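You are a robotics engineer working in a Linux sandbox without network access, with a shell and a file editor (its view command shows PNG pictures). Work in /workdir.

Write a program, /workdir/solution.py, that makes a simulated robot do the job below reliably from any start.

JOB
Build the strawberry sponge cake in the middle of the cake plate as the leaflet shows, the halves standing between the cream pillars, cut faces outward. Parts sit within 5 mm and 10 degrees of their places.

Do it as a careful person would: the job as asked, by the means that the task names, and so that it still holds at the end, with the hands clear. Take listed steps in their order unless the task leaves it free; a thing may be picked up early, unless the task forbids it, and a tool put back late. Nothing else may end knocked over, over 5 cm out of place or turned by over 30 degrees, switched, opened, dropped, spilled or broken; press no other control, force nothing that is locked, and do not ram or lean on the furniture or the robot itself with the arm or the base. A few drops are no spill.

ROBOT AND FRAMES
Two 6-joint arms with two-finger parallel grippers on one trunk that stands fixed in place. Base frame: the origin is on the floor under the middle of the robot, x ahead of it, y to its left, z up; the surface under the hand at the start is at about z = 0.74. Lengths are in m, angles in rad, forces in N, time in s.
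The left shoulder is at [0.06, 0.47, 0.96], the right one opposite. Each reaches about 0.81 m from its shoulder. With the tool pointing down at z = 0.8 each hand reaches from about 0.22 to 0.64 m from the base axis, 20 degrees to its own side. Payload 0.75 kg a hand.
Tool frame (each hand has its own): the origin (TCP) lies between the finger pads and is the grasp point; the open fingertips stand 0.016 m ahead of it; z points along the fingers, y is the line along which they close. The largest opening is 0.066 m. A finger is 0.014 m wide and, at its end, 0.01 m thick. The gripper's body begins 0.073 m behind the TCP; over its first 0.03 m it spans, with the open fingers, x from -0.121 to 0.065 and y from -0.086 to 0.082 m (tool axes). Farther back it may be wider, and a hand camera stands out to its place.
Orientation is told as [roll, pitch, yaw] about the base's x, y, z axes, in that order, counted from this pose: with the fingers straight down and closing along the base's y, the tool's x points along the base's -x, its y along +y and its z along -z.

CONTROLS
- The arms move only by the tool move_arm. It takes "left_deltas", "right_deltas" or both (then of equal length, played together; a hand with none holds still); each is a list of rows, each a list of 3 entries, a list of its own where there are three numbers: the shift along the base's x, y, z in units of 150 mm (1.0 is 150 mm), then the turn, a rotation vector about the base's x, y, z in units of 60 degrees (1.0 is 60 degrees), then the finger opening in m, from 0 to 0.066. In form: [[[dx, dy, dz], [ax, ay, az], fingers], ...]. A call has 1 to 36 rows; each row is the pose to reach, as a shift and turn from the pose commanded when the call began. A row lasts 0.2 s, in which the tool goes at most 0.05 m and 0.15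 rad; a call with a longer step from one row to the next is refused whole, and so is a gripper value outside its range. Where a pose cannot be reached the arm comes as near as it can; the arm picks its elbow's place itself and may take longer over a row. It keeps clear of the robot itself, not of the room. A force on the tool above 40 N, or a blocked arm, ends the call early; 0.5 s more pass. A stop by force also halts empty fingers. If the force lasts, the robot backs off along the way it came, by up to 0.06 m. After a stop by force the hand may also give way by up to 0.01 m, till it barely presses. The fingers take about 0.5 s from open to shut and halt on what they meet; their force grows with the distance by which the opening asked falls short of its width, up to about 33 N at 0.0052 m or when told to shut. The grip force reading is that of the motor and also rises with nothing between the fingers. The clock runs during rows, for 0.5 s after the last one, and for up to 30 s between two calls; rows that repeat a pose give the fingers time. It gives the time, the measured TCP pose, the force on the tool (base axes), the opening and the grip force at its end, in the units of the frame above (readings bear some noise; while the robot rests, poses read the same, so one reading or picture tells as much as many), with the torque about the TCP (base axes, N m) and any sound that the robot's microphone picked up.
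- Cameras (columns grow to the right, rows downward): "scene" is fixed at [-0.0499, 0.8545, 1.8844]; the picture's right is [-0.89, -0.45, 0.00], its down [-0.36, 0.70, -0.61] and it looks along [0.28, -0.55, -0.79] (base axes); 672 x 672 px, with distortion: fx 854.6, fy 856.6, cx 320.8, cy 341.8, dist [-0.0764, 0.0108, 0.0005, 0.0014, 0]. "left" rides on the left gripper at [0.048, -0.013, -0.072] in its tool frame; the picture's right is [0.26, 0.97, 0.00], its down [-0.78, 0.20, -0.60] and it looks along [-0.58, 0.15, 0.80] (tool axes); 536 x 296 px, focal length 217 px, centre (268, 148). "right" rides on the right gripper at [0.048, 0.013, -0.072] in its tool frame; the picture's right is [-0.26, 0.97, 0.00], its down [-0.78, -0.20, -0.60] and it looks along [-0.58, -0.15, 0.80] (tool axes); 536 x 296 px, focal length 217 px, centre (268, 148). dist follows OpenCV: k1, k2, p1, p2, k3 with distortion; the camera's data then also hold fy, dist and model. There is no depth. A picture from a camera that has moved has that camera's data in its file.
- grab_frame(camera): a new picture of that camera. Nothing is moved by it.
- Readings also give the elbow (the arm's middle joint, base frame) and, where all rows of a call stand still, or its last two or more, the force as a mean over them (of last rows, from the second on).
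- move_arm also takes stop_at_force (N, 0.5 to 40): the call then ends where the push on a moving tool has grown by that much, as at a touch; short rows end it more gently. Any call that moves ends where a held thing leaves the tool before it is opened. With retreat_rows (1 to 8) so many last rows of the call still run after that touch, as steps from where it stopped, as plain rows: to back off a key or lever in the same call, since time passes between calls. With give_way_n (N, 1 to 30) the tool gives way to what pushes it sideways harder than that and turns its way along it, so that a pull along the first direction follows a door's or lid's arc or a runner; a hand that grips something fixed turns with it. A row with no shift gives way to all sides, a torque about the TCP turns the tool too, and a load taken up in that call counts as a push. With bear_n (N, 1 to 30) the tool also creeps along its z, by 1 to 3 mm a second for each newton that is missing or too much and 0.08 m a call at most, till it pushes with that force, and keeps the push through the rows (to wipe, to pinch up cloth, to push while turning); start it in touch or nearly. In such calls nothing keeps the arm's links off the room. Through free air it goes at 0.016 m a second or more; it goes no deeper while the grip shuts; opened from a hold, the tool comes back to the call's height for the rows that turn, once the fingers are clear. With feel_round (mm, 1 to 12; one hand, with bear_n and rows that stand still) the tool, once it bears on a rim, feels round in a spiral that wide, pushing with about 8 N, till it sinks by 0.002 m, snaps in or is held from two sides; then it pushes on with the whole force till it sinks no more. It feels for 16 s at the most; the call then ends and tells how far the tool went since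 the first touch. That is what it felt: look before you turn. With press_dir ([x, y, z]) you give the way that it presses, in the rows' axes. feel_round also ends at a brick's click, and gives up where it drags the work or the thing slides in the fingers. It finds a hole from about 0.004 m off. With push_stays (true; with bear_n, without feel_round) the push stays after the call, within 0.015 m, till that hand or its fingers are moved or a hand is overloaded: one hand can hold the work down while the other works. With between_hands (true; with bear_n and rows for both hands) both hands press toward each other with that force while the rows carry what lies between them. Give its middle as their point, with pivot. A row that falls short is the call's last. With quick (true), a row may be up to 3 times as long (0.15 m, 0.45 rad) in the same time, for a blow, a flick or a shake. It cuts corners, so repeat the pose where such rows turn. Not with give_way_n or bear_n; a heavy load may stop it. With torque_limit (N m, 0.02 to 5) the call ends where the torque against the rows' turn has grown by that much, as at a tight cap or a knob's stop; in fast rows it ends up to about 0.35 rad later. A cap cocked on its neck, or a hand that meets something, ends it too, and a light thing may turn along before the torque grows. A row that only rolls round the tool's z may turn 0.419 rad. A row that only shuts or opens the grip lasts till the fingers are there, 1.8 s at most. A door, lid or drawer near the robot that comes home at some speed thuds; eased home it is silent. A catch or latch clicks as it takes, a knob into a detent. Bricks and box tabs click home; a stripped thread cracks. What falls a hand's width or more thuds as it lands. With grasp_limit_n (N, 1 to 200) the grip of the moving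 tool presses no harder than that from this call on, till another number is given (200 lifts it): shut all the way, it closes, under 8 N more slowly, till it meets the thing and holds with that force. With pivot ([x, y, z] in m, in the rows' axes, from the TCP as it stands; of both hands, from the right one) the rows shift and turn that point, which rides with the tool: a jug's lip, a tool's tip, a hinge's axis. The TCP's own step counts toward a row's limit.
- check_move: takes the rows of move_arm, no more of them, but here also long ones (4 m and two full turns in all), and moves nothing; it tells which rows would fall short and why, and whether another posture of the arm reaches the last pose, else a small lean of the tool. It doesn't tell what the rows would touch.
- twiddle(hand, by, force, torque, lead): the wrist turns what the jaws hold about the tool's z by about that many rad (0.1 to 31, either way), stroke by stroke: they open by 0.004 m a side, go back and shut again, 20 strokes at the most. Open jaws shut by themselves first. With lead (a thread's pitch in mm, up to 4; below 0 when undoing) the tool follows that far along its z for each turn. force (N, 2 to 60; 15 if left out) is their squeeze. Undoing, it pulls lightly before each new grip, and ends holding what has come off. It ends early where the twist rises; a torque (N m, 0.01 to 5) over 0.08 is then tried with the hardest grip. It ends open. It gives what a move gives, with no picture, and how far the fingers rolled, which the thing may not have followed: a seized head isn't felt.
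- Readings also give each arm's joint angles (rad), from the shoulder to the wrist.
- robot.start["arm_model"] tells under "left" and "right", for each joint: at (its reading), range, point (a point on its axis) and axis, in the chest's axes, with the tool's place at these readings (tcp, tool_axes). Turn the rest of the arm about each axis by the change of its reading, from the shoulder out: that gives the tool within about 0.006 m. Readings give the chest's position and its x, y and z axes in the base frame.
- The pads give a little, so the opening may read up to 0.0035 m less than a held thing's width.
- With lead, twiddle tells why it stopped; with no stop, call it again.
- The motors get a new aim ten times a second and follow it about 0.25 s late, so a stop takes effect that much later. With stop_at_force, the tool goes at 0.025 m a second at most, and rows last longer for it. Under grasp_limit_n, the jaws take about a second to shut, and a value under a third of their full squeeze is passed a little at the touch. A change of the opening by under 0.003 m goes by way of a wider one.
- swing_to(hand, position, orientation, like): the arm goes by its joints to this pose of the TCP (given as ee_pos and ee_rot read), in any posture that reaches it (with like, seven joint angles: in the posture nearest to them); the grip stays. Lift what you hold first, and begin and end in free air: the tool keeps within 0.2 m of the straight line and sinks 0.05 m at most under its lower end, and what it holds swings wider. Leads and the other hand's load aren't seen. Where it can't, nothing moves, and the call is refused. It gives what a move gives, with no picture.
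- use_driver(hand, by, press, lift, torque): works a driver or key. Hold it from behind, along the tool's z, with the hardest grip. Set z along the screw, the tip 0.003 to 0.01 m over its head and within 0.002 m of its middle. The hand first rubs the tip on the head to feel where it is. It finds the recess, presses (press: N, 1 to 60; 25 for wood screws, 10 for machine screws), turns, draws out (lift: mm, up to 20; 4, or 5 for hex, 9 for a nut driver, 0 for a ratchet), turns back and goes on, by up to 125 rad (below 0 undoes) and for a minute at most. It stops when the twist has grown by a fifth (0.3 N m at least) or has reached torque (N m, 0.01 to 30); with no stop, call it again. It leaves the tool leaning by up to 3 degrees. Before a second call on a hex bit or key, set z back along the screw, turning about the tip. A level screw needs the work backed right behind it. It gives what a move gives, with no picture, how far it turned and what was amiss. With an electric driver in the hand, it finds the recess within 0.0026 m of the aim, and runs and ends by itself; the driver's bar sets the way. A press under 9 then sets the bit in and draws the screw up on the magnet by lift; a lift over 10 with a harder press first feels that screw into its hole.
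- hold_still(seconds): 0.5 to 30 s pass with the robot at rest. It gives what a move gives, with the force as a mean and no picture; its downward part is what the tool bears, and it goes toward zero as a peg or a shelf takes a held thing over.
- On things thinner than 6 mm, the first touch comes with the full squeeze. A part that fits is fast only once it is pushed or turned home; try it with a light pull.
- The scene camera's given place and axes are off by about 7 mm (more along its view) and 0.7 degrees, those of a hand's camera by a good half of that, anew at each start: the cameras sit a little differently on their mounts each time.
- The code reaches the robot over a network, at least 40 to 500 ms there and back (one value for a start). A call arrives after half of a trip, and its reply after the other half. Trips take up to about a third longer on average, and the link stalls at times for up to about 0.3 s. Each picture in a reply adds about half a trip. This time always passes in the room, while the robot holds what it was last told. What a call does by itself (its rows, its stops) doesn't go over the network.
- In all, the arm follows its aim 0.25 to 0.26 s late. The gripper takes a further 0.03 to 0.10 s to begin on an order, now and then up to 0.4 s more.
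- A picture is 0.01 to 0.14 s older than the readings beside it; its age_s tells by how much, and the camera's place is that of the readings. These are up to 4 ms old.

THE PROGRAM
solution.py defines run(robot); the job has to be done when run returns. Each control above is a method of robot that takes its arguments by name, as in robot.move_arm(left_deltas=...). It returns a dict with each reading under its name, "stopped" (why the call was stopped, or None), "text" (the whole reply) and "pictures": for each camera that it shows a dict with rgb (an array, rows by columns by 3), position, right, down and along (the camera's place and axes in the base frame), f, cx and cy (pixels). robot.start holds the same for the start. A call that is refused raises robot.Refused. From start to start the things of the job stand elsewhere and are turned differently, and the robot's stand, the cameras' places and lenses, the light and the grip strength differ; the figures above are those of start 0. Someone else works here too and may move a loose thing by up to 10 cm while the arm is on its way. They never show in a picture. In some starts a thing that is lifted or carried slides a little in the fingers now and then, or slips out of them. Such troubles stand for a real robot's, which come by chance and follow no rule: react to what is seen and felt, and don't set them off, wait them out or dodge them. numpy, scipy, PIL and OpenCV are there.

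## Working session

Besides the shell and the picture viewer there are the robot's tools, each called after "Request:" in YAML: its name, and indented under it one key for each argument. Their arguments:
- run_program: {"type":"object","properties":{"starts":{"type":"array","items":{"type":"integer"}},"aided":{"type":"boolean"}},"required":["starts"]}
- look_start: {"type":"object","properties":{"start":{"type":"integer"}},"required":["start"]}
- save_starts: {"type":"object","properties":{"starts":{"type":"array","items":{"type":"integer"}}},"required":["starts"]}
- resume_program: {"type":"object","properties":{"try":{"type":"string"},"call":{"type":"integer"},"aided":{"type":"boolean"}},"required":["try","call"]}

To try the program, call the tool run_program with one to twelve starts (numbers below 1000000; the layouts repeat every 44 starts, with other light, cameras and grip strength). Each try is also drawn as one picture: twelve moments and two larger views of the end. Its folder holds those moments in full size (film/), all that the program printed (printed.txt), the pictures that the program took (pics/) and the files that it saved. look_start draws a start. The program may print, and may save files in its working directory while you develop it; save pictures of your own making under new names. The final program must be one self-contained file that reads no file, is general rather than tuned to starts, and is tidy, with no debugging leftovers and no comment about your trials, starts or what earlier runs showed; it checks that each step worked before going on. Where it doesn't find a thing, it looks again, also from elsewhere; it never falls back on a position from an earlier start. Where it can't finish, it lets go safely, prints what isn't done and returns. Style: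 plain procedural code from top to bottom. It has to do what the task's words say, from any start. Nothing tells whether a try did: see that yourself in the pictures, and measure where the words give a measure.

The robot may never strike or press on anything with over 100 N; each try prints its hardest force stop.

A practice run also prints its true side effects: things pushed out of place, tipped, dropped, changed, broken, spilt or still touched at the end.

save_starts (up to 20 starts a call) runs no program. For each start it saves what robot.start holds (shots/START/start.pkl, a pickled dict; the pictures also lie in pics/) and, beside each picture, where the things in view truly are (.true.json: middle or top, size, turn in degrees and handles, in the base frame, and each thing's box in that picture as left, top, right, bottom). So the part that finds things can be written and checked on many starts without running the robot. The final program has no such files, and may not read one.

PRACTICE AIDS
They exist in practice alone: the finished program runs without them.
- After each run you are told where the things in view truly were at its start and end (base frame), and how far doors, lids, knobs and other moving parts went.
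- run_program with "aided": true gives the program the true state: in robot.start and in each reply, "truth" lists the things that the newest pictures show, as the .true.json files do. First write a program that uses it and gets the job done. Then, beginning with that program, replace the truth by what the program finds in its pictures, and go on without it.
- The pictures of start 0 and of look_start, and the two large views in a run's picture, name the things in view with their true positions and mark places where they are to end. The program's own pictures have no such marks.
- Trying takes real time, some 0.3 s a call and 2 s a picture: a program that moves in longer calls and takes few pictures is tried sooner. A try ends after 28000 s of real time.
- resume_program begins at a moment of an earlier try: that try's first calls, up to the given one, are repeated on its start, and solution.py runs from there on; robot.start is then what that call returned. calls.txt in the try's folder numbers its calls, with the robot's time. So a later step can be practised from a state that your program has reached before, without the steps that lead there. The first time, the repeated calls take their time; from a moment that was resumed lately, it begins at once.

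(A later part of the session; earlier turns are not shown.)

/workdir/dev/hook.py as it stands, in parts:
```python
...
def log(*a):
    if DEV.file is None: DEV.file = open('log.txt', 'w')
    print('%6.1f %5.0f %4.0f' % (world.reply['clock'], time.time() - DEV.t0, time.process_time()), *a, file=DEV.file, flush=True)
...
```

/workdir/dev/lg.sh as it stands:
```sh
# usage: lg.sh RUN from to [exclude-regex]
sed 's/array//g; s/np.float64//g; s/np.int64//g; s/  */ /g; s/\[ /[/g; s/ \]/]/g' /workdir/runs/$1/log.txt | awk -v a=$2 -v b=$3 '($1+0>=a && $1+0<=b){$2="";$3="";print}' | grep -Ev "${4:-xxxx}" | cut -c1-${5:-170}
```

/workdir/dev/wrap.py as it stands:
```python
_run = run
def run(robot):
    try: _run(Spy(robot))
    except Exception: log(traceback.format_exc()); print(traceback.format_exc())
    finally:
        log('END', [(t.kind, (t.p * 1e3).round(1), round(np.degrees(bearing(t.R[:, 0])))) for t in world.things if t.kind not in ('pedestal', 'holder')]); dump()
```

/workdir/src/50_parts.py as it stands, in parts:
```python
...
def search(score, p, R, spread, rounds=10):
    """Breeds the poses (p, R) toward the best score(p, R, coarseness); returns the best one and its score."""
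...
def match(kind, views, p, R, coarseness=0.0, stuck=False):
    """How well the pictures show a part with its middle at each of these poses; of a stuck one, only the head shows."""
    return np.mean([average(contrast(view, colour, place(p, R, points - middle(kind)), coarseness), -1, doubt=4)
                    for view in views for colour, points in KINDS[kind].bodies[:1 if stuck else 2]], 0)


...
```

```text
       ~~~~~^^^^^^^^^^^^^^^^^^^^^^^^^^^^^^^^^^^^^^^^^^^^^^^^^^^^^^^^^^^^
  File "solution.py", line 411, in drive
    return send(hand, poses[1:] + poses[-1:])
  File "solution.py", line 1833, in send
    arm = world.arm[hand]; moving = arm.moving.copy(); r = _send(hand, poses, **k)
                                                           ~~~~~^^^^^^^^^^^^^^^^^^
  File "solution.py", line 386, in send
    world.reply = world.robot.move_arm(**{hand + "_deltas": rows}, **options)
                  ~~~~~~~~~~~~~~~~~~~~^^^^^^^^^^^^^^^^^^^^^^^^^^^^^^^^^^^^^^^
  File "solution.py", line 1817, in move_arm
    if world.reply['clock'] > DEV.limit: raise RuntimeError('dev time limit')
                                         ^^^^^^^^^^^^^^^^^^^^^^^^^^^^^^^^^^^^
RuntimeError: dev time limit

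start 92: the program ran to its end; ended at 1906 s after 918 calls; force stops 0; side effects: none; picture: runs/019_start92/film.png
truly, at the start (base frame, m): cake plate middle [0.517, 0.064, 0.745], turned 13.0 degrees; pillared sponge middle [0.635, 0.365, 0.806], turned -90.0 degrees; nested sponge middle [0.629, -0.233, 0.797], turned -91.0 degrees; strawberry half middle [0.515, 0.337, 0.76], turned 14.0 degrees; strawberry half middle [0.493, 0.481, 0.76], turned 31.0 degrees; strawberry half middle [0.409, 0.358, 0.76], turned -167.0 degrees; strawberry half middle [0.624, 0.243, 0.76], turned 56.0 degrees; strawberry half middle [0.45, 0.269, 0.76], turned 133.0 degrees; strawberry half middle [0.367, 0.299, 0.756], turned 141.0 degrees; hulled strawberry middle [0.428, -0.326, 0.76], turned -91.0 degrees; hulled strawberry middle [0.443, -0.262, 0.76], turned -20.0 degrees; hulled strawberry middle [0.43, -0.197, 0.76], turned 3.0 degrees; hulled strawberry middle [0.494, -0.26, 0.76], turned 97.0 degrees; hulled strawberry middle [0.495, -0.194, 0.76], turned 144.0 degrees; flower pick middle [0.534, 0.266, 0.787], turned -90.0 degrees; sugar rose middle [0.417, -0.158, 0.772], turned -148.0 degrees
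truly, at the end (base frame, m): cake plate middle [0.517, 0.064, 0.745], turned 13.0 degrees; pillared sponge middle [0.516, 0.062, 0.782], turned 29.0 degrees; nested sponge middle [0.629, -0.233, 0.797], turned -91.0 degrees; strawberry half middle [0.515, 0.0, 0.796], turned -92.0 degrees; strawberry half middle [0.46, 0.033, 0.796], turned -151.0 degrees; strawberry half middle [0.461, 0.091, 0.796], turned 147.0 degrees; strawberry half middle [0.571, 0.03, 0.796], turned -28.0 degrees; strawberry half middle [0.534, 0.337, 0.75], turned -127.0 degrees; strawberry half middle [0.445, 0.448, 0.75], turned -97.0 degrees; hulled strawberry middle [0.428, -0.326, 0.76], turned -91.0 degrees; hulled strawberry middle [0.443, -0.262, 0.76], turned -20.0 degrees; hulled strawberry middle [0.43, -0.197, 0.76], turned 3.0 degrees; hulled strawberry middle [0.494, -0.326, 0.76], turned 50.0 degrees; hulled strawberry middle [0.494, -0.26, 0.76], turned 97.0 degrees; hulled strawberry middle [0.495, -0.194, 0.76], turned 144.0 degrees; flower pick middle [0.534, 0.265, 0.787], turned -90.0 degrees
Traceback (most recent call last):
  File "solution.py", line 1886, in run
    try: _run(Spy(robot))
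         ~~~~^^^^^^^^^^^^
  File "solution.py", line 1798, in run
    build_cake()
    ~~~~~~~~~~^^
  File "solution.py", line 1881, in build_cake
    try: return complete(["pillared sponge", "half"])
                ~~~~~~~~^^^^^^^^^^^^^^^^^^^^^^^^^^^^^
  File "solution.py", line 1734, in complete
    build(kind)
    ~~~~~^^^^^^
  File "solution.py", line 1679, in build
    work(hop, loose)
    ~~~~^^^^^^^^^^^^
  File "solution.py", line 1648, in work
    carry(hop)
    ~~~~~^^^^^
  File "solution.py", line 1512, in carry
    pick_up(hop, HOVER + sunk * (thing.R[2, 2] > 0.98))
    ~~~~~~~^^^^^^^^^^^^^^^^^^^^^^^^^^^^^^^^^^^^^^^^^^^^
  File "solution.py", line 1871, in pick_up
    _pick_up(hop, rise)
    ~~~~~~~~^^^^^^^^^^^
  File "solution.py", line 1467, in pick_up
    travel(hand, p + HOVER * UP, R)
    ~~~~~~^^^^^^^^^^^^^^^^^^^^^^^^^
  File "solution.py", line 459, in travel
    if drive(hand, np.vstack([paced(hand, leg, 0.036) for leg in legs])):
       ~~~~~^^^^^^^^^^^^^^^^^^^^^^^^^^^^^^^^^^^^^^^^^^^^^^^^^^^^^^^^^^^^
  File "solution.py", line 411, in drive
    return send(hand, poses[1:] + poses[-1:])
  File "solution.py", line 1833, in send
    arm = world.arm[hand]; moving = arm.moving.copy(); r = _send(hand, poses, **k)
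                                                           ~~~~~^^^^^^^^^^^^^^^^^^
  File "solution.py", line 386, in send
    world.reply = world.robot.move_arm(**{hand + "_deltas": rows}, **options)
                  ~~~~~~~~~~~~~~~~~~~~^^^^^^^^^^^^^^^^^^^^^^^^^^^^^^^^^^^^^^^
  File "solution.py", line 1817, in move_arm
    if world.reply['clock'] > DEV.limit: raise RuntimeError('dev time limit')
                                         ^^^^^^^^^^^^^^^^^^^^^^^^^^^^^^^^^^^^
RuntimeError: dev time limit

start 94: the program ran to its end; ended at 1877 s after 874 calls; force stops 0; side effects: none; picture: runs/019_start94/film.png
truly, at the start (base frame, m): cake plate middle [0.489, -0.058, 0.745], turned -2.0 degrees; pillared sponge middle [0.618, 0.251, 0.806], turned -91.0 degrees; nested sponge middle [0.622, -0.346, 0.797], turned -93.0 degrees; strawberry half middle [0.609, 0.136, 0.76], turned -98.0 degrees; strawberry half middle [0.458, 0.301, 0.76], turned -166.0 degrees; strawberry half middle [0.556, 0.135, 0.76], turned 134.0 degrees; strawberry half middle [0.452, 0.242, 0.76], turned 31.0 degrees; strawberry half middle [0.401, 0.377, 0.76], turned -132.0 degrees; strawberry half middle [0.519, 0.474, 0.756], turned 87.0 degrees; hulled strawberry middle [0.417, -0.43, 0.76], turned -93.0 degrees; hulled strawberry middle [0.434, -0.369, 0.76], turned 6.0 degrees; hulled strawberry middle [0.424, -0.298, 0.76], turned 1.0 degrees; hulled strawberry middle [0.483, -0.417, 0.76], turned -117.0 degrees; hulled strawberry middle [0.487, -0.368, 0.76], turned 95.0 degrees; hulled strawberry middle [0.505, -0.293, 0.76], turned -123.0 degrees; flower pick middle [0.514, 0.154, 0.787], turned -91.0 degrees
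truly, at the end (base frame, m): cake plate middle [0.489, -0.058, 0.745], turned -2.0 degrees; pillared sponge middle [0.49, -0.057, 0.782], turned 150.0 degrees; nested sponge middle [0.622, -0.346, 0.797], turned -93.0 degrees; strawberry half middle [0.437, -0.028, 0.796], turned 150.0 degrees; strawberry half middle [0.542, -0.03, 0.796], turned 31.0 degrees; strawberry half middle [0.438, -0.088, 0.796], turned -149.0 degrees; strawberry half middle [0.49, -0.12, 0.796], turned -89.0 degrees; strawberry half middle [0.493, 0.005, 0.796], turned 89.0 degrees; strawberry half middle [0.541, -0.086, 0.796], turned -29.0 degrees; hulled strawberry middle [0.417, -0.43, 0.76], turned -93.0 degrees; hulled strawberry middle [0.434, -0.369, 0.76], turned 6.0 degrees; hulled strawberry middle [0.424, -0.298, 0.76], turned 1.0 degrees; hulled strawberry middle [0.483, -0.417, 0.76], turned -117.0 degrees; hulled strawberry middle [0.487, -0.368, 0.76], turned 95.0 degrees; hulled strawberry middle [0.505, -0.293, 0.76], turned -123.0 degrees; flower pick middle [0.514, 0.154, 0.787], turned -91.0 degrees

start 95: the program ran to its end; ended at 1901 s after 862 calls; force stops 0; side effects: none; picture: runs/019_start95/film.png
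truly, at the start (base frame, m): cake plate middle [0.451, -0.015, 0.745], turned 0.0 degrees; pillared sponge middle [0.573, 0.305, 0.806], turned -92.0 degrees; nested sponge middle [0.585, -0.295, 0.797], turned -90.0 degrees; strawberry half middle [0.377, 0.226, 0.76], turned 146.0 degrees; strawberry half middle [0.369, 0.431, 0.76], turned -59.0 degrees; strawberry half middle [0.518, 0.188, 0.76], turned 8.0 degrees; strawberry half middle [0.421, 0.302, 0.76], turned 23.0 degrees; strawberry half middle [0.35, 0.51, 0.756], turned -119.0 degrees; strawberry half middle [0.594, 0.033, 0.756], turned 164.0 degrees; hulled strawberry middle [0.386, -0.388, 0.76], turned -91.0 degrees; hulled strawberry middle [0.385, -0.324, 0.76], turned -43.0 degrees; hulled strawberry middle [0.385, -0.258, 0.76], turned 4.0 degrees; hulled strawberry middle [0.451, -0.39, 0.76], turned 51.0 degrees; hulled strawberry middle [0.446, -0.308, 0.76], turned -160.0 degrees; hulled strawberry middle [0.451, -0.258, 0.76], turned 145.0 degrees; flower pick middle [0.469, 0.209, 0.787], turned -92.0 degrees
truly, at the end (base frame, m): cake plate middle [0.452, -0.015, 0.745], turned 1.0 degrees; pillared sponge middle [0.45, -0.015, 0.782], turned 90.0 degrees; nested sponge middle [0.585, -0.295, 0.797], turned -90.0 degrees; strawberry half middle [0.45, -0.056, 0.786], turned -172.0 degrees; strawberry half middle [0.515, -0.042, 0.796], turned -33.0 degrees; strawberry half middle [0.507, 0.02, 0.796], turned 33.0 degrees; strawberry half middle [0.452, 0.048, 0.796], turned 91.0 degrees; strawberry half middle [0.395, -0.046, 0.796], turned -150.0 degrees; strawberry half middle [0.395, 0.012, 0.796], turned 156.0 degrees; hulled strawberry middle [0.386, -0.388, 0.76],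 turned -91.0 degrees; hulled strawberry middle [0.385, -0.324, 0.76], turned -43.0 degrees; hulled strawberry middle [0.385, -0.258, 0.76], turned 4.0 degrees; hulled strawberry middle [0.451, -0.39, 0.76], turned 51.0 degrees; hulled strawberry middle [0.446, -0.308, 0.76], turned -160.0 degrees; hulled strawberry middle [0.451, -0.258, 0.76], turned 145.0 degrees; flower pick middle [0.469, 0.209, 0.787], turned -92.0 degrees
Traceback (most recent call last):
  File "solution.py", line 1886, in run
    try: _run(Spy(robot))
         ~~~~^^^^^^^^^^^^
  File "solution.py", line 1798, in run
    build_cake()
    ~~~~~~~~~~^^
  File "solution.py", line 1881, in build_cake
    try: return complete(["pillared sponge", "half"])
                ~~~~~~~~^^^^^^^^^^^^^^^^^^^^^^^^^^^^^
  File "solution.py", line 1737, in complete
    if all(in_place(kind, leeway) for kind in kinds):
       ~~~^^^^^^^^^^^^^^^^^^^^^^^^^^^^^^^^^^^^^^^^^^
  File "solution.py", line 1737, in <genexpr>
    if all(in_place(kind, leeway) for kind in kinds):
           ~~~~~~~~^^^^^^^^^^^^^^
  File "solution.py", line 1710, in in_place
    measure(hand, thing)
    ~~~~~~~^^^^^^^^^^^^^
  File "solution.py", line 1172, in measure
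    examine(hand, thing)
    ~~~~~~~^^^^^^^^^^^^^
  File "solution.py", line 1148, in examine
    views = look(hand, near, 0.15, WIDE_AIMS if kind == "rose" else CLOSE_AIMS, 0.95, thing)
  File "solution.py", line 891, in look
    travel(hand, p[cost.argmin()], R[cost.argmin()])
    ~~~~~~^^^^^^^^^^^^^^^^^^^^^^^^^^^^^^^^^^^^^^^^^^
  File "solution.py", line 459, in travel
    if drive(hand, np.vstack([paced(hand, leg, 0.036) for leg in legs])):
       ~~~~~^^^^^^^^^^^^^^^^^^^^^^^^^^^^^^^^^^^^^^^^^^^^^^^^^^^^^^^^^^^^
  File "solution.py", line 411, in drive
    return send(hand, poses[1:] + poses[-1:])
  File "solution.py", line 1833, in send
    arm = world.arm[hand]; moving = arm.moving.copy(); r = _send(hand, poses, **k)
                                                           ~~~~~^^^^^^^^^^^^^^^^^^
  File "solution.py", line 386, in send
    world.reply = world.robot.move_arm(**{hand + "_deltas": rows}, **options)
                  ~~~~~~~~~~~~~~~~~~~~^^^^^^^^^^^^^^^^^^^^^^^^^^^^^^^^^^^^^^^
  File "solution.py", line 1817, in move_arm
    if world.reply['clock'] > DEV.limit: raise RuntimeError('dev time limit')
                                         ^^^^^^^^^^^^^^^^^^^^^^^^^^^^^^^^^^^^
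RuntimeError: dev time limit

start 97: the program ran to its end; ended at 1915 s after 755 calls; force stops 0; side effects: sc half1 on the floor; picture: runs/019_start97/film.png
truly, at the start (base frame, m): cake plate middle [0.498, 0.092, 0.745], turned 1.0 degrees; pillared sponge middle [0.585, 0.365, 0.806], turned -90.0 degrees; nested sponge middle [0.572, -0.236, 0.797], turned -86.0 degrees; strawberry half middle [0.36, 0.568, 0.756], turned -48.0 degrees; strawberry half middle [0.398, 0.313, 0.76], turned 18.0 degrees; strawberry half middle [0.536, 0.545, 0.756], turned 69.0 degrees; strawberry half middle [0.316, 0.307, 0.756], turned -89.0 degrees; strawberry half middle [0.362, 0.457, 0.76], turned 168.0 degrees; strawberry half middle [0.477, 0.551, 0.756], turned 176.0 degrees; hulled strawberry middle [0.378, -0.343, 0.76], turned -86.0 degrees; hulled strawberry middle [0.374, -0.277, 0.76], turned -39.0 degrees; hulled strawberry middle [0.37, -0.211, 0.76], turned 8.0 degrees; hulled strawberry middle [0.444, -0.339, 0.76], turned 55.0 degrees; hulled strawberry middle [0.44, -0.273, 0.76], turned 102.0 degrees; hulled strawberry middle [0.436, -0.208, 0.76], turned 149.0 degrees; flower pick middle [0.484, 0.266, 0.787], turned -90.0 degrees
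truly, at the end (base frame, m): cake plate middle [0.498, 0.092, 0.745], turned 1.0 degrees; pillared sponge middle [0.498, 0.091, 0.782], turned 150.0 degrees; nested sponge middle [0.572, -0.236, 0.797], turned -86.0 degrees; strawberry half middle [0.183, 0.632, 0.006], turned -149.0 degrees; strawberry half middle [0.445, 0.12, 0.796], turned 150.0 degrees; strawberry half middle [0.551, 0.123, 0.796], turned 29.0 degrees; strawberry half middle [0.497, 0.154, 0.796], turned 90.0 degrees; strawberry half middle [0.499, 0.032, 0.796], turned -90.0 degrees; strawberry half middle [0.551, 0.062, 0.796], turned -30.0 degrees; hulled strawberry middle [0.378, -0.343, 0.76], turned -86.0 degrees; hulled strawberry middle [0.374, -0.277, 0.76], turned -39.0 degrees; hulled strawberry middle [0.444, -0.339, 0.76], turned 55.0 degrees; hulled strawberry middle [0.44, -0.273, 0.76], turned 102.0 degrees; hulled strawberry middle [0.436, -0.208, 0.76], turned 149.0 degrees; flower pick middle [0.484, 0.266, 0.787], turned -90.0 degrees; sugar rose middle [0.336, -0.071, 0.753], turned -113.0 degrees
Traceback (most recent call last):
  File "solution.py", line 1886, in run
    try: _run(Spy(robot))
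         ~~~~^^^^^^^^^^^^
  File "solution.py", line 1798, in run
    build_cake()
    ~~~~~~~~~~^^
  File "solution.py", line 1881, in build_cake
    try: return complete(["pillared sponge", "half"])
                ~~~~~~~~^^^^^^^^^^^^^^^^^^^^^^^^^^^^^
  File "solution.py", line 1734, in complete
    build(kind)
    ~~~~~^^^^^^
  File "solution.py", line 1679, in build
    work(hop, loose)
    ~~~~^^^^^^^^^^^^
  File "solution.py", line 1643, in work
    measure(hop.hand, hop.thing)
    ~~~~~~~^^^^^^^^^^^^^^^^^^^^^
  File "solution.py", line 1172, in measure
    examine(hand, thing)
    ~~~~~~~^^^^^^^^^^^^^
  File "solution.py", line 1148, in examine
    views = look(hand, near, 0.15, WIDE_AIMS if kind == "rose" else CLOSE_AIMS, 0.95, thing)
  File "solution.py", line 891, in look
    travel(hand, p[cost.argmin()], R[cost.argmin()])
    ~~~~~~^^^^^^^^^^^^^^^^^^^^^^^^^^^^^^^^^^^^^^^^^^
  File "solution.py", line 459, in travel
    if drive(hand, np.vstack([paced(hand, leg, 0.036) for leg in legs])):
       ~~~~~^^^^^^^^^^^^^^^^^^^^^^^^^^^^^^^^^^^^^^^^^^^^^^^^^^^^^^^^^^^^
  File "solution.py", line 411, in drive
    return send(hand, poses[1:] + poses[-1:])
  File "solution.py", line 1833, in send
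    arm = world.arm[hand]; moving = arm.moving.copy(); r = _send(hand, poses, **k)
                                                           ~~~~~^^^^^^^^^^^^^^^^^^
  File "solution.py", line 386, in send
    world.reply = world.robot.move_arm(**{hand + "_deltas": rows}, **options)
                  ~~~~~~~~~~~~~~~~~~~~^^^^^^^^^^^^^^^^^^^^^^^^^^^^^^^^^^^^^^^
  File "solution.py", line 1817, in move_arm
    if world.reply['clock'] > DEV.limit: raise RuntimeError('dev time limit')
                                         ^^^^^^^^^^^^^^^^^^^^^^^^^^^^^^^^^^^^
RuntimeError: dev time limit

start 99: the program ran to its end; ended at 1912 s after 853 calls; force stops 0; side effects: none; picture: runs/019_start99/film.png
truly, at the start (base frame, m): cake plate middle [0.42, 0.01, 0.745], turned 0.0 degrees; pillared sponge middle [0.535, 0.315, 0.806], turned -90.0 degrees; nested sponge middle [0.535, -0.295, 0.797], turned -90.0 degrees; strawberry half middle [0.269, 0.304, 0.756], turned 35.0 degrees; strawberry half middle [0.457, 0.431, 0.76], turned 44.0 degrees; strawberry half middle [0.279, 0.373, 0.756], turned 173.0 degrees; strawberry half middle [0.341, 0.503, 0.756], turned -118.0 degrees; strawberry half middle [0.335, 0.229, 0.76], turned -175.0 degrees; strawberry half middle [0.604, 0.118, 0.756], turned -26.0 degrees; hulled strawberry middle [0.329, -0.405, 0.76], turned 43.0 degrees; hulled strawberry middle [0.335, -0.324, 0.76], turned -43.0 degrees; hulled strawberry middle [0.335, -0.258, 0.76], turned 4.0 degrees; hulled strawberry middle [0.401, -0.39, 0.76], turned 51.0 degrees; hulled strawberry middle [0.401, -0.324, 0.76], turned 98.0 degrees; hulled strawberry middle [0.401, -0.258, 0.76], turned 145.0 degrees; flower pick middle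 [0.434, 0.216, 0.787], turned -90.0 degrees
truly, at the end (base frame, m): cake plate middle [0.42, 0.01, 0.745], turned 0.0 degrees; pillared sponge middle [0.421, 0.009, 0.782], turned -90.0 degrees; nested sponge middle [0.535, -0.295, 0.797], turned -90.0 degrees; strawberry half middle [0.415, 0.395, 0.76], turned 81.0 degrees; strawberry half middle [0.467, 0.028, 0.786], turned 156.0 degrees; strawberry half middle [0.426, 0.337, 0.76], turned -171.0 degrees; strawberry half middle [0.336, 0.404, 0.75], turned 63.0 degrees; strawberry half middle [0.321, 0.134, 0.746], turned -10.0 degrees; strawberry half middle [0.476, 0.405, 0.76], turned -33.0 degrees; hulled strawberry middle [0.329, -0.405, 0.76], turned 43.0 degrees; hulled strawberry middle [0.335, -0.324, 0.76], turned -43.0 degrees; hulled strawberry middle [0.335, -0.258, 0.76], turned 4.0 degrees; hulled strawberry middle [0.401, -0.39, 0.76], turned 51.0 degrees; hulled strawberry middle [0.401, -0.324, 0.76], turned 98.0 degrees; hulled strawberry middle [0.401, -0.258, 0.76], turned 145.0 degrees; flower pick middle [0.434, 0.215, 0.787], turned -90.0 degrees
Traceback (most recent call last):
  File "solution.py", line 1886, in run
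    try: _run(Spy(robot))
         ~~~~^^^^^^^^^^^^
  File "solution.py", line 1798, in run
    build_cake()
    ~~~~~~~~~~^^
  File "solution.py", line 1881, in build_cake
    try: return complete(["pillared sponge", "half"])
                ~~~~~~~~^^^^^^^^^^^^^^^^^^^^^^^^^^^^^
  File "solution.py", line 1734, in complete
    build(kind)
    ~~~~~^^^^^^
  File "solution.py", line 1679, in build
    work(hop, loose)
    ~~~~^^^^^^^^^^^^
  File "solution.py", line 1643, in work
    measure(hop.hand, hop.thing)
    ~~~~~~~^^^^^^^^^^^^^^^^^^^^^
  File "solution.py", line 1172, in measure
    examine(hand, thing)
    ~~~~~~~^^^^^^^^^^^^^
  File "solution.py", line 1145, in examine
    use(hand)
    ~~~^^^^^^
  File "solution.py", line 471, in use
    travel(other, np.array([0.26, 0.5 * SIDE[other], 1.03]), attitude(0.0, 0.0))
    ~~~~~~^^^^^^^^^^^^^^^^^^^^^^^^^^^^^^^^^^^^^^^^^^^^^^^^^^^^^^^^^^^^^^^^^^^^^^
  File "solution.py", line 459, in travel
    if drive(hand, np.vstack([paced(hand, leg, 0.036) for leg in legs])):
       ~~~~~^^^^^^^^^^^^^^^^^^^^^^^^^^^^^^^^^^^^^^^^^^^^^^^^^^^^^^^^^^^^
  File "solution.py", line 411, in drive
    return send(hand, poses[1:] + poses[-1:])
  File "solution.py", line 1833, in send
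    arm = world.arm[hand]; moving = arm.moving.copy(); r = _send(hand, poses, **k)
                                                           ~~~~~^^^^^^^^^^^^^^^^^^
  File "solution.py", line 386, in send
    world.reply = world.robot.move_arm(**{hand + "_deltas": rows}, **options)
                  ~~~~~~~~~~~~~~~~~~~~^^^^^^^^^^^^^^^^^^^^^^^^^^^^^^^^^^^^^^^
  File "solution.py", line 1817, in move_arm
    if world.reply['clock'] > DEV.limit: raise RuntimeError('dev time limit')
                                         ^^^^^^^^^^^^^^^^^^^^^^^^^^^^^^^^^^^^
RuntimeError: dev time limit

start 101: the program ran to its end; ended at 1261 s after 621 calls; force stops 0; side effects: none; picture: runs/019_start101/film.png
truly, at the start (base frame, m): cake plate middle [0.462, 0.049, 0.745], turned 0.0 degrees; pillared sponge middle [0.585, 0.315, 0.806], turned -90.0 degrees; nested sponge middle [0.585, -0.295, 0.797], turned -90.0 degrees; strawberry half middle [0.437, 0.209, 0.76], turned 79.0 degrees; strawberry half middle [0.459, 0.427, 0.76], turned 176.0 degrees; strawberry half middle [0.579, 0.48, 0.756], turned -87.0 degrees; strawberry half middle [0.605, 0.137, 0.756], turned 0.0 degrees; strawberry half middle [0.423, 0.26, 0.76], turned 136.0 degrees; strawberry half middle [0.389, 0.409, 0.76], turned -156.0 degrees; hulled strawberry middle [0.385, -0.39, 0.76], turned -90.0 degrees; hulled strawberry middle [0.385, -0.324, 0.76], turned -43.0 degrees; hulled strawberry middle [0.385, -0.258, 0.76], turned 4.0 degrees; hulled strawberry middle [0.451, -0.39, 0.76], turned 51.0 degrees; hulled strawberry middle [0.451, -0.324, 0.76], turned 98.0 degrees; hulled strawberry middle [0.452, -0.241, 0.76], turned -125.0 degrees; flower pick middle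 [0.484, 0.216, 0.787], turned -90.0 degrees
truly, at the end (base frame, m): cake plate middle [0.462, 0.049, 0.745], turned 0.0 degrees; pillared sponge middle [0.461, 0.048, 0.782], turned 150.0 degrees; nested sponge middle [0.585, -0.295, 0.797], turned -90.0 degrees; strawberry half middle [0.461, -0.014, 0.796], turned -90.0 degrees; strawberry half middle [0.515, 0.081, 0.796], turned 30.0 degrees; strawberry half middle [0.517, 0.019, 0.796], turned -29.0 degrees; strawberry half middle [0.408, 0.081, 0.796], turned 151.0 degrees; strawberry half middle [0.406, 0.016, 0.796], turned -150.0 degrees; strawberry half middle [0.462, 0.111, 0.796], turned 91.0 degrees; hulled strawberry middle [0.385, -0.39, 0.76], turned -90.0 degrees; hulled strawberry middle [0.385, -0.324, 0.76], turned -43.0 degrees; hulled strawberry middle [0.385, -0.258, 0.76], turned 4.0 degrees; hulled strawberry middle [0.451, -0.39, 0.76], turned 51.0 degrees; hulled strawberry middle [0.451, -0.324, 0.76], turned 98.0 degrees; hulled strawberry middle [0.452, -0.241, 0.76], turned -125.0 degrees; flower pick middle [0.484, 0.215, 0.787], turned -90.0 degrees

start 103: the program ran to its end; ended at 1908 s after 888 calls; force stops 0; side effects: none; picture: runs/019_start103/film.png
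truly, at the start (base frame, m): cake plate middle [0.626, 0.067, 0.745], turned 13.0 degrees; pillared sponge middle [0.671, 0.364, 0.806], turned -91.0 degrees; nested sponge middle [0.675, -0.254, 0.797], turned -91.0 degrees; strawberry half middle [0.46, 0.516, 0.756], turned -95.0 degrees; strawberry half middle [0.461, 0.437, 0.76], turned -36.0 degrees; strawberry half middle [0.491, 0.247, 0.76], turned -144.0 degrees; strawberry half middle [0.644, 0.492, 0.76], turned 93.0 degrees; strawberry half middle [0.527, 0.41, 0.76], turned 134.0 degrees; strawberry half middle [0.54, 0.343, 0.76], turned 88.0 degrees; hulled strawberry middle [0.473, -0.344, 0.76], turned -91.0 degrees; hulled strawberry middle [0.475, -0.278, 0.76], turned -44.0 degrees; hulled strawberry middle [0.476, -0.212, 0.76], turned 3.0 degrees; hulled strawberry middle [0.539, -0.346, 0.76], turned 50.0 degrees; hulled strawberry middle [0.558, -0.281, 0.76], turned -165.0 degrees; hulled strawberry middle [0.558, -0.209, 0.76], turned -103.0 degrees; flower pick middle [0.569, 0.265, 0.787], turned -91.0 degrees
truly, at the end (base frame, m): cake plate middle [0.626, 0.067, 0.745], turned 13.0 degrees; pillared sponge middle [0.586, 0.097, 0.782], turned -30.0 degrees; nested sponge middle [0.675, -0.254, 0.797], turned -91.0 degrees; strawberry half middle [0.586, 0.035, 0.796], turned -90.0 degrees; strawberry half middle [0.532, 0.066, 0.795], turned -149.0 degrees; strawberry half middle [0.587, 0.446, 0.75], turned 83.0 degrees; strawberry half middle [0.532, 0.128, 0.795], turned 150.0 degrees; strawberry half middle [0.477, 0.45, 0.75], turned -25.0 degrees; strawberry half middle [0.478, 0.174, 0.746], turned 18.0 degrees; hulled strawberry middle [0.473, -0.344, 0.76], turned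 -91.0 degrees; hulled strawberry middle [0.475, -0.278, 0.76], turned -44.0 degrees; hulled strawberry middle [0.476, -0.212, 0.76], turned 3.0 degrees; hulled strawberry middle [0.539, -0.346, 0.76], turned 50.0 degrees; hulled strawberry middle [0.558, -0.281, 0.76], turned -165.0 degrees; hulled strawberry middle [0.558, -0.209, 0.76], turned -103.0 degrees; flower pick middle [0.569, 0.265, 0.787], turned -91.0 degrees
Traceback (most recent call last):
  File "solution.py", line 1886, in run
    try: _run(Spy(robot))
         ~~~~^^^^^^^^^^^^
  File "solution.py", line 1798, in run
    build_cake()
    ~~~~~~~~~~^^
  File "solution.py", line 1881, in build_cake
    try: return complete(["pillared sponge", "half"])
                ~~~~~~~~^^^^^^^^^^^^^^^^^^^^^^^^^^^^^
  File "solution.py", line 1734, in complete
    build(kind)
    ~~~~~^^^^^^
  File "solution.py", line 1679, in build
    work(hop, loose)
    ~~~~^^^^^^^^^^^^
  File "solution.py", line 1648, in work
    carry(hop)
    ~~~~~^^^^^
  File "solution.py", line 1512, in carry
    pick_up(hop, HOVER + sunk * (thing.R[2, 2] > 0.98))
    ~~~~~~~^^^^^^^^^^^^^^^^^^^^^^^^^^^^^^^^^^^^^^^^^^^^
  File "solution.py", line 1871, in pick_up
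    _pick_up(hop, rise)
    ~~~~~~~~^^^^^^^^^^^
  File "solution.py", line 1467, in pick_up
    travel(hand, p + HOVER * UP, R)
    ~~~~~~^^^^^^^^^^^^^^^^^^^^^^^^^
  File "solution.py", line 459, in travel
    if drive(hand, np.vstack([paced(hand, leg, 0.036) for leg in legs])):
       ~~~~~^^^^^^^^^^^^^^^^^^^^^^^^^^^^^^^^^^^^^^^^^^^^^^^^^^^^^^^^^^^^
  File "solution.py", line 411, in drive
    return send(hand, poses[1:] + poses[-1:])
  File "solution.py", line 1833, in send
    arm = world.arm[hand]; moving = arm.moving.copy(); r = _send(hand, poses, **k)
                                                           ~~~~~^^^^^^^^^^^^^^^^^^
  File "solution.py", line 386, in send
    world.reply = world.robot.move_arm(**{hand + "_deltas": rows}, **options)
                  ~~~~~~~~~~~~~~~~~~~~^^^^^^^^^^^^^^^^^^^^^^^^^^^^^^^^^^^^^^^
  File "solution.py", line 1817, in move_arm
    if world.reply['clock'] > DEV.limit: raise RuntimeError('dev time limit')
                                         ^^^^^^^^^^^^^^^^^^^^^^^^^^^^^^^^^^^^
RuntimeError: dev time limit

start 105: the program ran to its end; ended at 1903 s after 798 calls; force stops 0; side effects: sc half2 is still touched; picture: runs/019_start105/film.png
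truly, at the start (base frame, m): cake plate middle [0.51, -0.104, 0.745], turned -16.0 degrees; pillared sponge middle [0.623, 0.199, 0.806], turned -94.0 degrees; nested sponge middle [0.628, -0.4, 0.797], turned -91.0 degrees; strawberry half middle [0.408, 0.29, 0.76], turned -99.0 degrees; strawberry half middle [0.47, 0.286, 0.76], turned 79.0 degrees; strawberry half middle [0.459, 0.422, 0.756], turned 16.0 degrees; strawberry half middle [0.43, 0.102, 0.76], turned -129.0 degrees; strawberry half middle [0.61, 0.318, 0.76], turned 106.0 degrees; strawberry half middle [0.569, 0.394, 0.756], turned -120.0 degrees; hulled strawberry middle [0.426, -0.491, 0.76], turned -91.0 degrees; hulled strawberry middle [0.428, -0.425, 0.76], turned -44.0 degrees; hulled strawberry middle [0.429, -0.359, 0.76], turned 3.0 degrees; hulled strawberry middle [0.492, -0.493, 0.76], turned 50.0 degrees; hulled strawberry middle [0.494, -0.427, 0.76], turned 97.0 degrees; hulled strawberry middle [0.495, -0.361, 0.76], turned 144.0 degrees; flower pick middle [0.516, 0.107, 0.787], turned -94.0 degrees
truly, at the end (base frame, m): cake plate middle [0.51, -0.103, 0.745], turned -16.0 degrees; pillared sponge middle [0.51, -0.103, 0.782], turned 31.0 degrees; nested sponge middle [0.628, -0.4, 0.797], turned -91.0 degrees; strawberry half middle [0.565, -0.135, 0.796], turned -29.0 degrees; strawberry half middle [0.465, -0.308, 0.797], turned 56.0 degrees; strawberry half middle [0.507, -0.041, 0.796], turned 91.0 degrees; strawberry half middle [0.456, -0.134, 0.796], turned -149.0 degrees; strawberry half middle [0.457, -0.072, 0.796], turned 151.0 degrees; strawberry half middle [0.561, -0.072, 0.796], turned 32.0 degrees; hulled strawberry middle [0.426, -0.491, 0.76],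 turned -91.0 degrees; hulled strawberry middle [0.428, -0.425, 0.76], turned -44.0 degrees; hulled strawberry middle [0.429, -0.359, 0.76], turned 3.0 degrees; hulled strawberry middle [0.492, -0.493, 0.76], turned 50.0 degrees; hulled strawberry middle [0.494, -0.427, 0.76], turned 97.0 degrees; hulled strawberry middle [0.495, -0.361, 0.76], turned 144.0 degrees; flower pick middle [0.516, 0.107, 0.787], turned -94.0 degrees
Traceback (most recent call last):
  File "solution.py", line 1886, in run
    try: _run(Spy(robot))
         ~~~~^^^^^^^^^^^^
  File "solution.py", line 1798, in run
    build_cake()
    ~~~~~~~~~~^^
  File "solution.py", line 1881, in build_cake
    try: return complete(["pillared sponge", "half"])
                ~~~~~~~~^^^^^^^^^^^^^^^^^^^^^^^^^^^^^
  File "solution.py", line 1734, in complete
    build(kind)
    ~~~~~^^^^^^
  File "solution.py", line 1679, in build
    work(hop, loose)
    ~~~~^^^^^^^^^^^^
  File "solution.py", line 1648, in work
    carry(hop)
    ~~~~~^^^^^
  File "solution.py", line 1520, in carry
    if put_down(hop, (sunk + 0.028, sunk + 0.012, sunk + 0.005, -0.0015)):
       ~~~~~~~~^^^^^^^^^^^^^^^^^^^^^^^^^^^^^^^^^^^^^^^^^^^^^^^^^^^^^^^^^^
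  File "solution.py", line 1876, in put_down
    return _put_down(hop, heights)
  File "solution.py", line 1490, in put_down
    miss = lower(hand, p, R, heights)
  File "solution.py", line 1363, in lower
    miss = glide(hand, p + height * UP, R, gain=0.7)
  File "solution.py", line 441, in glide
    ran = drive(hand, paced(hand, path, step))
  File "solution.py", line 411, in drive
    return send(hand, poses[1:] + poses[-1:])
  File "solution.py", line 1833, in send
    arm = world.arm[hand]; moving = arm.moving.copy(); r = _send(hand, poses, **k)
                                                           ~~~~~^^^^^^^^^^^^^^^^^^
  File "solution.py", line 386, in send
    world.reply = world.robot.move_arm(**{hand + "_deltas": rows}, **options)
                  ~~~~~~~~~~~~~~~~~~~~^^^^^^^^^^^^^^^^^^^^^^^^^^^^^^^^^^^^^^^
  File "solution.py", line 1817, in move_arm
    if world.reply['clock'] > DEV.limit: raise RuntimeError('dev time limit')
                                         ^^^^^^^^^^^^^^^^^^^^^^^^^^^^^^^^^^^^
RuntimeError: dev time limit

start 107: the program ran to its end; ended at 1723 s after 822 calls; force stops 0; side effects: none; picture: runs/019_start107/film.png
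truly, at the start (base frame, m): cake plate middle [0.5, -0.057, 0.745], turned 10.0 degrees; pillared sponge middle [0.635, 0.265, 0.806], turned -90.0 degrees; nested sponge middle [0.623, -0.367, 0.797], turned -90.0 degrees; strawberry half middle [0.367, 0.182, 0.756], turned -116.0 degrees; strawberry half middle [0.494, 0.176, 0.76], turned 104.0 degrees; strawberry half middle [0.494, 0.329, 0.76], turned 42.0 degrees; strawberry half middle [0.364, 0.236, 0.756], turned 34.0 degrees; strawberry half middle [0.589, 0.149, 0.76], turned 83.0 degrees; strawberry half middle [0.444, 0.362, 0.76], turned -16.0 degrees; hulled strawberry middle [0.423, -0.461, 0.76], turned -90.0 degrees; hulled strawberry middle [0.423, -0.395, 0.76], turned -43.0 degrees; hulled strawberry middle [0.423, -0.329, 0.76], turned 4.0 degrees; hulled strawberry middle [0.489, -0.45, 0.76], turned -112.0 degrees; hulled strawberry middle [0.496, -0.388, 0.76], turned -41.0 degrees; hulled strawberry middle [0.489, -0.33, 0.76], turned 145.0 degrees; flower pick middle [0.534, 0.166, 0.787], turned -90.0 degrees
truly, at the end (base frame, m): cake plate middle [0.5, -0.057, 0.745], turned 10.0 degrees; pillared sponge middle [0.499, -0.054, 0.782], turned 150.0 degrees; nested sponge middle [0.623, -0.367, 0.797], turned -90.0 degrees; strawberry half middle [0.5, 0.007, 0.796], turned 90.0 degrees; strawberry half middle [0.446, -0.085, 0.796], turned -148.0 degrees; strawberry half middle [0.55, -0.023, 0.796], turned 31.0 degrees; strawberry half middle [0.551, -0.087, 0.796], turned -30.0 degrees; strawberry half middle [0.498, -0.115, 0.796], turned -89.0 degrees; strawberry half middle [0.447, -0.022, 0.796], turned 150.0 degrees; hulled strawberry middle [0.423, -0.461, 0.76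], turned -90.0 degrees; hulled strawberry middle [0.423, -0.395, 0.76], turned -43.0 degrees; hulled strawberry middle [0.423, -0.329, 0.76], turned 4.0 degrees; hulled strawberry middle [0.489, -0.45, 0.76], turned -112.0 degrees; hulled strawberry middle [0.496, -0.388, 0.76], turned -41.0 degrees; hulled strawberry middle [0.489, -0.33, 0.76], turned 145.0 degrees; flower pick middle [0.531, 0.165, 0.787], turned -90.0 degrees
```

```bash
cd /workdir; sed -i "s/    except Exception: log(traceback.format_exc()); print(traceback.format_exc())/    except RuntimeError as e: log('TIME LIMIT'); print(e)\n&/" dev/wrap.py; cat > dev/story.py <<'E'
import sys,re
for run in sys.argv[1:]:
    out=[]; last=None
    for l in open(f'/workdir/runs/{run}/log.txt'):
        w=l.split()
        if len(w)<4 or not re.match(r'[\d.]+$',w[0]): continue
        k=w[3]
        if k=='plan': last=l
        if k=='grasp': 
            c=re.search(r'(left|right) ([\d.inf-]+)',last); out.append('%s%s%s'%(w[5][0],w[4][0].upper(),c.group(2).split('.')[0])+('' if w[5] in('pillared','nested') else '/t'+l.split('tilt ')[1].split()[0]))
        if k=='put': out[-1]+='>'+l.split('tilt ')[1].split()[0]
        if k=='examine' and int(w[-1])>20: out.append('(%s)'%w[-1])
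        if k=='OFFSET' and float(w[4])<1: out.append('ok')
        if k=='INJECTED': out.append('TIP@%s'%w[0].split('.')[0])
        if k=='stock': out.append('stock'+''.join(re.findall(r'\d',l.split('stock')[1].split(']')[0])))
        if k=='LOST' and 'not held' not in l: out.append('!'+'_'.join(w[-3:]))
        if k=='BAD': out.append('BAD%.0f'%(float(w[-1])*1e3))
        if k in('DEAD','STOPPED','ASTRAY','FALLEN'): out.append(k)
    print(run,' '.join(out)); print()
E
python3 dev/story.py 019_start89 019_start90 019_start91 019_start92 019_start94 019_start99
```

```text
019_start89 stock0000 pL0>30 ok pR0>23 hL0/t0 TIP@306 BAD0 stock0000 hL0/t0>0 ok hL1/t0 TIP@493 BAD0 stock1000 stock0000 hL12/t0>0 hL12/t0>0 hL12/t0>0 hL12/t0>0 hL13/t8>8 hL18/t0>0 hL18/t0>0 hL18/t0>0 hL18/t0>0 hL18/t0>0 hL24/t0>0 hL24/t0>0 hL24/t0>0 hL24/t0>0 hL24/t0>0 hL30/t0>0 hL30/t0>0 hL30/t0>0 hL30/t0>0 hL30/t0>0 hL36/t0>0 hL36/t0>0 hL36/t0

019_start90 stock0000 (64) pL0>23 ok pL0>23 ok pL0>23 ok hL0/t0 TIP@289 BAD0 stock0000 hL1/t0>0 ok hL1/t8 TIP@461 BAD0 stock0000 hL12/t0>0 hL12/t0 TIP@654 BAD0 stock0000 hL12/t0>0 hL12/t0 STOPPED ASTRAY BAD0 stock0000 (104) !where_it_was stock0000 (90) (93) hL15/t0>0 (90) (106) hL17/t0>0 (112) hL18/t0>0 hL18/t0>0 hL21/t0>0 (90) hL21/t0>0 (109) hL24/t0>0 hL24/t0>0 hL27/t0>0 (90) hL27/t0>0 (105) hL30/t0>0 hL30/t0>0 hL33/t0>0 (90) hL35/t0>0 (107) hL36/t0>0 hL36/t0>0 hL39/t0>0 (90) hL39/t0>0 (104) hL42/t0

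019_start91 stock0000 pL0>0 ok hL0/t0 TIP@246 BAD0 ASTRAY stock0000 hL0/t0 TIP@380 BAD0 stock0000 (107) hL0/t0>0 ok hL0/t0>0 ok hL2/t8>8 ok hR9/t38>38 hR0/t0>0 ok pR-5>15 ok hL16/t0>0 (108) (99) STOPPED ASTRAY hR16/t15 !round_the_half hL21/t0>0 (116) (90) !where_it_was stock0000 (84) hR9/t54 !round_the_half (83) hR13/t0>0 (90) !where_it_was stock0000 (58) hR14/t0>0 (92) hR18/t0>0 (104) hL27/t0>0 (104) hL12/t1>1 (110) hR27/t0>0 (104) hR25/t37 BAD36 stock0000 (104) hR15/t0>0 (104)

019_start92 stock0000 pL0>15 ok pL0>15 ok pL0>15 ok hL0/t0 TIP@278 BAD0 stock1000 stock1000 stock0000 hL0/t0>0 ok hL1/t0>0 ok hL1/t0>0 ok hL1/t0>0 ok hL1/t8 TIP@695 BAD0 stock0000 hL12/t8>8 (104) hL14/t38>38 (108) hL16/t8>8 (104) hL18/t0>0 hL18/t0>0 hL22/t0>0 (104) hL24/t0>0 hL24/t0 STOPPED ASTRAY BAD0 stock0000 (90) hL15/t0>0 (90) hL21/t0>0 (90) hL27/t0>0 (90) hL29/t0>0 (112) hL30/t0>0 hL33/t0>0 (90) hL33/t0>0 (103) hL36/t0>0 hL36/t8>7 (104) hL1/t8>8 ok pL-3>23 ok hL10/t45>45 hL1/t0>0 ok hL13/t1>1 (100)

019_start94 stock0000 (64) rR15/t30>30 (64) pL1>38 ok pR0>8 hL0/t0 TIP@369 BAD0 stock0000 hL0/t0 TIP@500 BAD0 stock0000 hL0/t0>0 ok hL1/t0>0 ok hL3/t15>15 ok pR-4>15 hL13/t23>23 hL0/t0>0 ok (107) hL15/t8>8 hL2/t15>15 ok pL-1>23 hL15/t0>0 (105) hL22/t0>0 (110) hL27/t0>0 (109) hL31/t57>52 hL5/t8>8 hL2/t15>15 ok pR0>15 pR0>8 ok pR0>8 ok pR0>8 ok pR0>15 hR1/t0>0 ok pR-2>15 hL1/t8>8 ok pR0>15 ok

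019_start99 stock0000 pL0>8 ok hL0/t0 TIP@216 BAD0 stock0000 hL0/t0 TIP@335 BAD0 stock0000 hL1/t8 TIP@458 BAD0 stock0000 hL12/t0>0 hL12/t23>23 hL12/t0>0 (104) (102) hL16/t0>0 (104) hL16/t8>8 (104) hL18/t0>0 hL18/t0>0 hL18/t0>0 hL21/t0>0 (105) hL21/t0>0 (111) hL24/t0>0 hL24/t0>0 hL24/t0>0 hL27/t0>0 (106) hL27/t0>0 (104) hL30/t0>0 hL30/t0>0 hL30/t0>0 hL33/t0>0 (104) hL33/t0>0 (104) hL36/t0>0 hL36/t0>0 hL36/t0>0 hL39/t0>0 (100) hL39/t0>0 (103) hL42/t0>0 hL42/t0>0 hL42/t0>0 (102)
```

```bash
cd /workdir; python3 dev/story.py 019_start95 019_start97 019_start101 019_start103 019_start105 019_start107; sh dev/lg.sh 019_start92 760 1000 "counts|confirm|grasp|put |band|sight|OFFSET|toppled" 120
```

```text
019_start95 stock0000 pL0>15 ok hL0/t0 TIP@200 BAD0 stock0000 hL0/t0 TIP@313 BAD0 stock0000 hL0/t0>0 ok hL1/t0>0 ok hL1/t0>0 ok hL2/t15 TIP@550 BAD0 stock0000 (90) (108) hR8/t52>38 hR0/t0>0 ok hR1/t0>0 ok pR-4>15 ok hL13/t30>30 hL0/t0>0 ok (108) hL16/t0>0 (106) hL16/t0>0 (112) hL21/t0>0 (113) hL22/t0>0 (103) hL28/t0>0 (111) hL29/t0>0 (104) hL34/t0>0 (104) hL12/t1>1 (106) hL35/t0>0 (99) hL39/t47>52 pL1>15 ok hL4/t15>15 ok pL-2>23 ok hL40/t0>0 (105) hL41/t53>52 hL0/t0>0 ok

019_start97 stock0000 pL0>8 ok hL0/t0>0 ok hL0/t0 TIP@291 BAD0 stock0000 hL0/t0 TIP@434 BAD0 stock1000 stock1000 stock1000 stock1000 DEAD stock0000 hL0/t0>0 ok hL0/t0>0 ok hL2/t15>15 ok pL-5>8 ok (104) hL9/t37>68 hL0/t0>0 ok (90) DEAD pL0>8 ok stock0001 (65) hR12/t8>8 (90) !half_has_moved (90) !half_has_moved (104) !half_has_moved (104) !half_has_moved (104) hR15/t1>1 (75) (161) (169) hR18/t0 !round_the_half (53) hR22/t34 STOPPED ASTRAY !round_the_half (81) !half_has_moved (104) hR12/t1 !round_the_half (116) (107) !half_has_moved

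019_start101 stock0000 pL0>8 ok pL0>8 ok hL0/t0>0 ok hL0/t0>0 ok hL0/t0 TIP@316 BAD0 stock0000 hL1/t0 TIP@434 BAD0 stock0000 hL0/t0>0 ok hL1/t8>8 ok pL-5>8 ok (104) hL5/t38>38 hL0/t0>0 ok hL1/t0>0 ok hL17/t8>8 (104) hL12/t1>1 (113) hL21/t0>0 (108) hL27/t0>0 (104) hL33/t0>0 (110) hL39/t0>0 (104) hL8/t52>52 hL3/t0>0 hL0/t0>0 ok

019_start103 stock0000 (87) rL12/t23>23 (84) pL1>38 ok pL1>38 ok pL1>38 ok pL1>38 hL1/t0 TIP@344 BAD0 stock0000 hL1/t0>0 ok hL2/t15 TIP@517 BAD0 stock0000 (102) hL2/t15>15 ok hL2/t15>15 ok hL2/t15 TIP@737 BAD0 stock0000 (106) hL13/t8>8 (104) hL15/t8>8 (113) hL15/t0>0 (105) hL18/t0>0 hL21/t0>0 (101) hL21/t0>0 (109) hL24/t0>0 hL27/t0>0 (104) hL27/t0>0 (105) hL30/t0>0 hL33/t0>0 (105) hL33/t0>0 (104) hL36/t0>0 hL37/t15>15 (108) hL2/t15>15 ok pL-0>30 hL21/t0>0 (106) hL28/t0>0 (104) hL33/t0>0 (109) hL39/t0>0 (105) hL39/t0>0 (104) hL39/t0>0 (109)

019_start105 stock0000 pL5>45 pR0>8 ok pR0>8 pR0>8 ok pR0>8 ok hL3/t8>8 hR0/t0 TIP@508 BAD0 stock0000 hR0/t0>0 ok hL3/t8>8 hR0/t0 TIP@788 BAD0 stock0000 (104) hL4/t15>15 hR0/t0>0 ok hL4/t15>15 hR0/t0>0 ok pR-5>8 ok hL4/t15>15 hR0/t0>0 ok hL5/t15>15 hR0/t0>0 ok pR-2>8 ok hR2/t0 TIP@1608 BAD0 stock0000 (104) hR23/t7 BAD0 stock0000 (104) hR22/t0

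019_start107 stock1000 (64) rL16/t52>52 (64) pL1>38 ok stock0000 pR0>15 hL1/t0 TIP@362 BAD0 stock0000 hL1/t0 TIP@481 BAD0 stock0000 hL1/t0>0 ok hL1/t8>8 ok hL2/t8>8 ok pR-3>23 hL1/t8>8 ok hL7/t38>38 hL1/t0>0 ok pR-2>23 (90) hL16/t0>0 (98) (104) hL18/t0>0 (104) hL10/t52>52 hL2/t15>15 ok hL2/t8>8 ok hL30/t0>0 (111) hL17/t8>8 (105) hL27/t15>15 (110) hL32/t0>0 (112) hL14/t7>7 (104) hL12/t52>52 hL4/t15>15 hL1/t0>0 ok pR0>15 ok

768.7   stock [0, 0, 0, 0]
768.7   plan half left 12.1 [400. 359.7 744.] [522.5 440.6 744.] None
796.7   examine left half 0.54 [-0.1 0.6 0.] tilt 0
796.7   plan half left 12.1 [400. 360.1 744.] [522.5 440.3 744.] None
838.3   examine left half 0.58 [0.8 1.4 0.] tilt 0
838.3   plan half left 12.3 [456. 243.9 759.4] [582.3 446.6 759.4] None
854.7   other 0.37 0.29 0.9999999999999998
854.7   examine left half 0.37 [0.5 1.6 -7.8] tilt 104
854.7   plan half left 14.7 [627.4 254.1 744.] [594.5 468.7 744.] None
872.4   examine left half 0.57 [-0.1 0.3 0.] tilt 0
872.4   plan half left 14.7 [627.2 254.5 744.] [594.4 468.8 744.] None
918.0   examine left half 0.65 [1. -1.8 0.] tilt 0
918.0   plan half left 16.0 [478.5 34.6 780.] [637.4 363.9 774.] None
935.1   unturned 0.29 0.29
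935.1   other 0.29 0.59 -0.3133133728298976
935.1   examine left half 0.59 [2.9 -0.7 -10.3] tilt 108
935.1   plan half left 16.8 [463.6 275. 761.4] [459.3 316.1 761.4] None
977.5   other 0.40 0.27 0.9999999999999996
977.5   examine left half 0.40 [-1. -0.2 0.] tilt 104
977.5   plan half left 18.0 [598.6 461.4 744.] [597.6 463.1 744.] None
```

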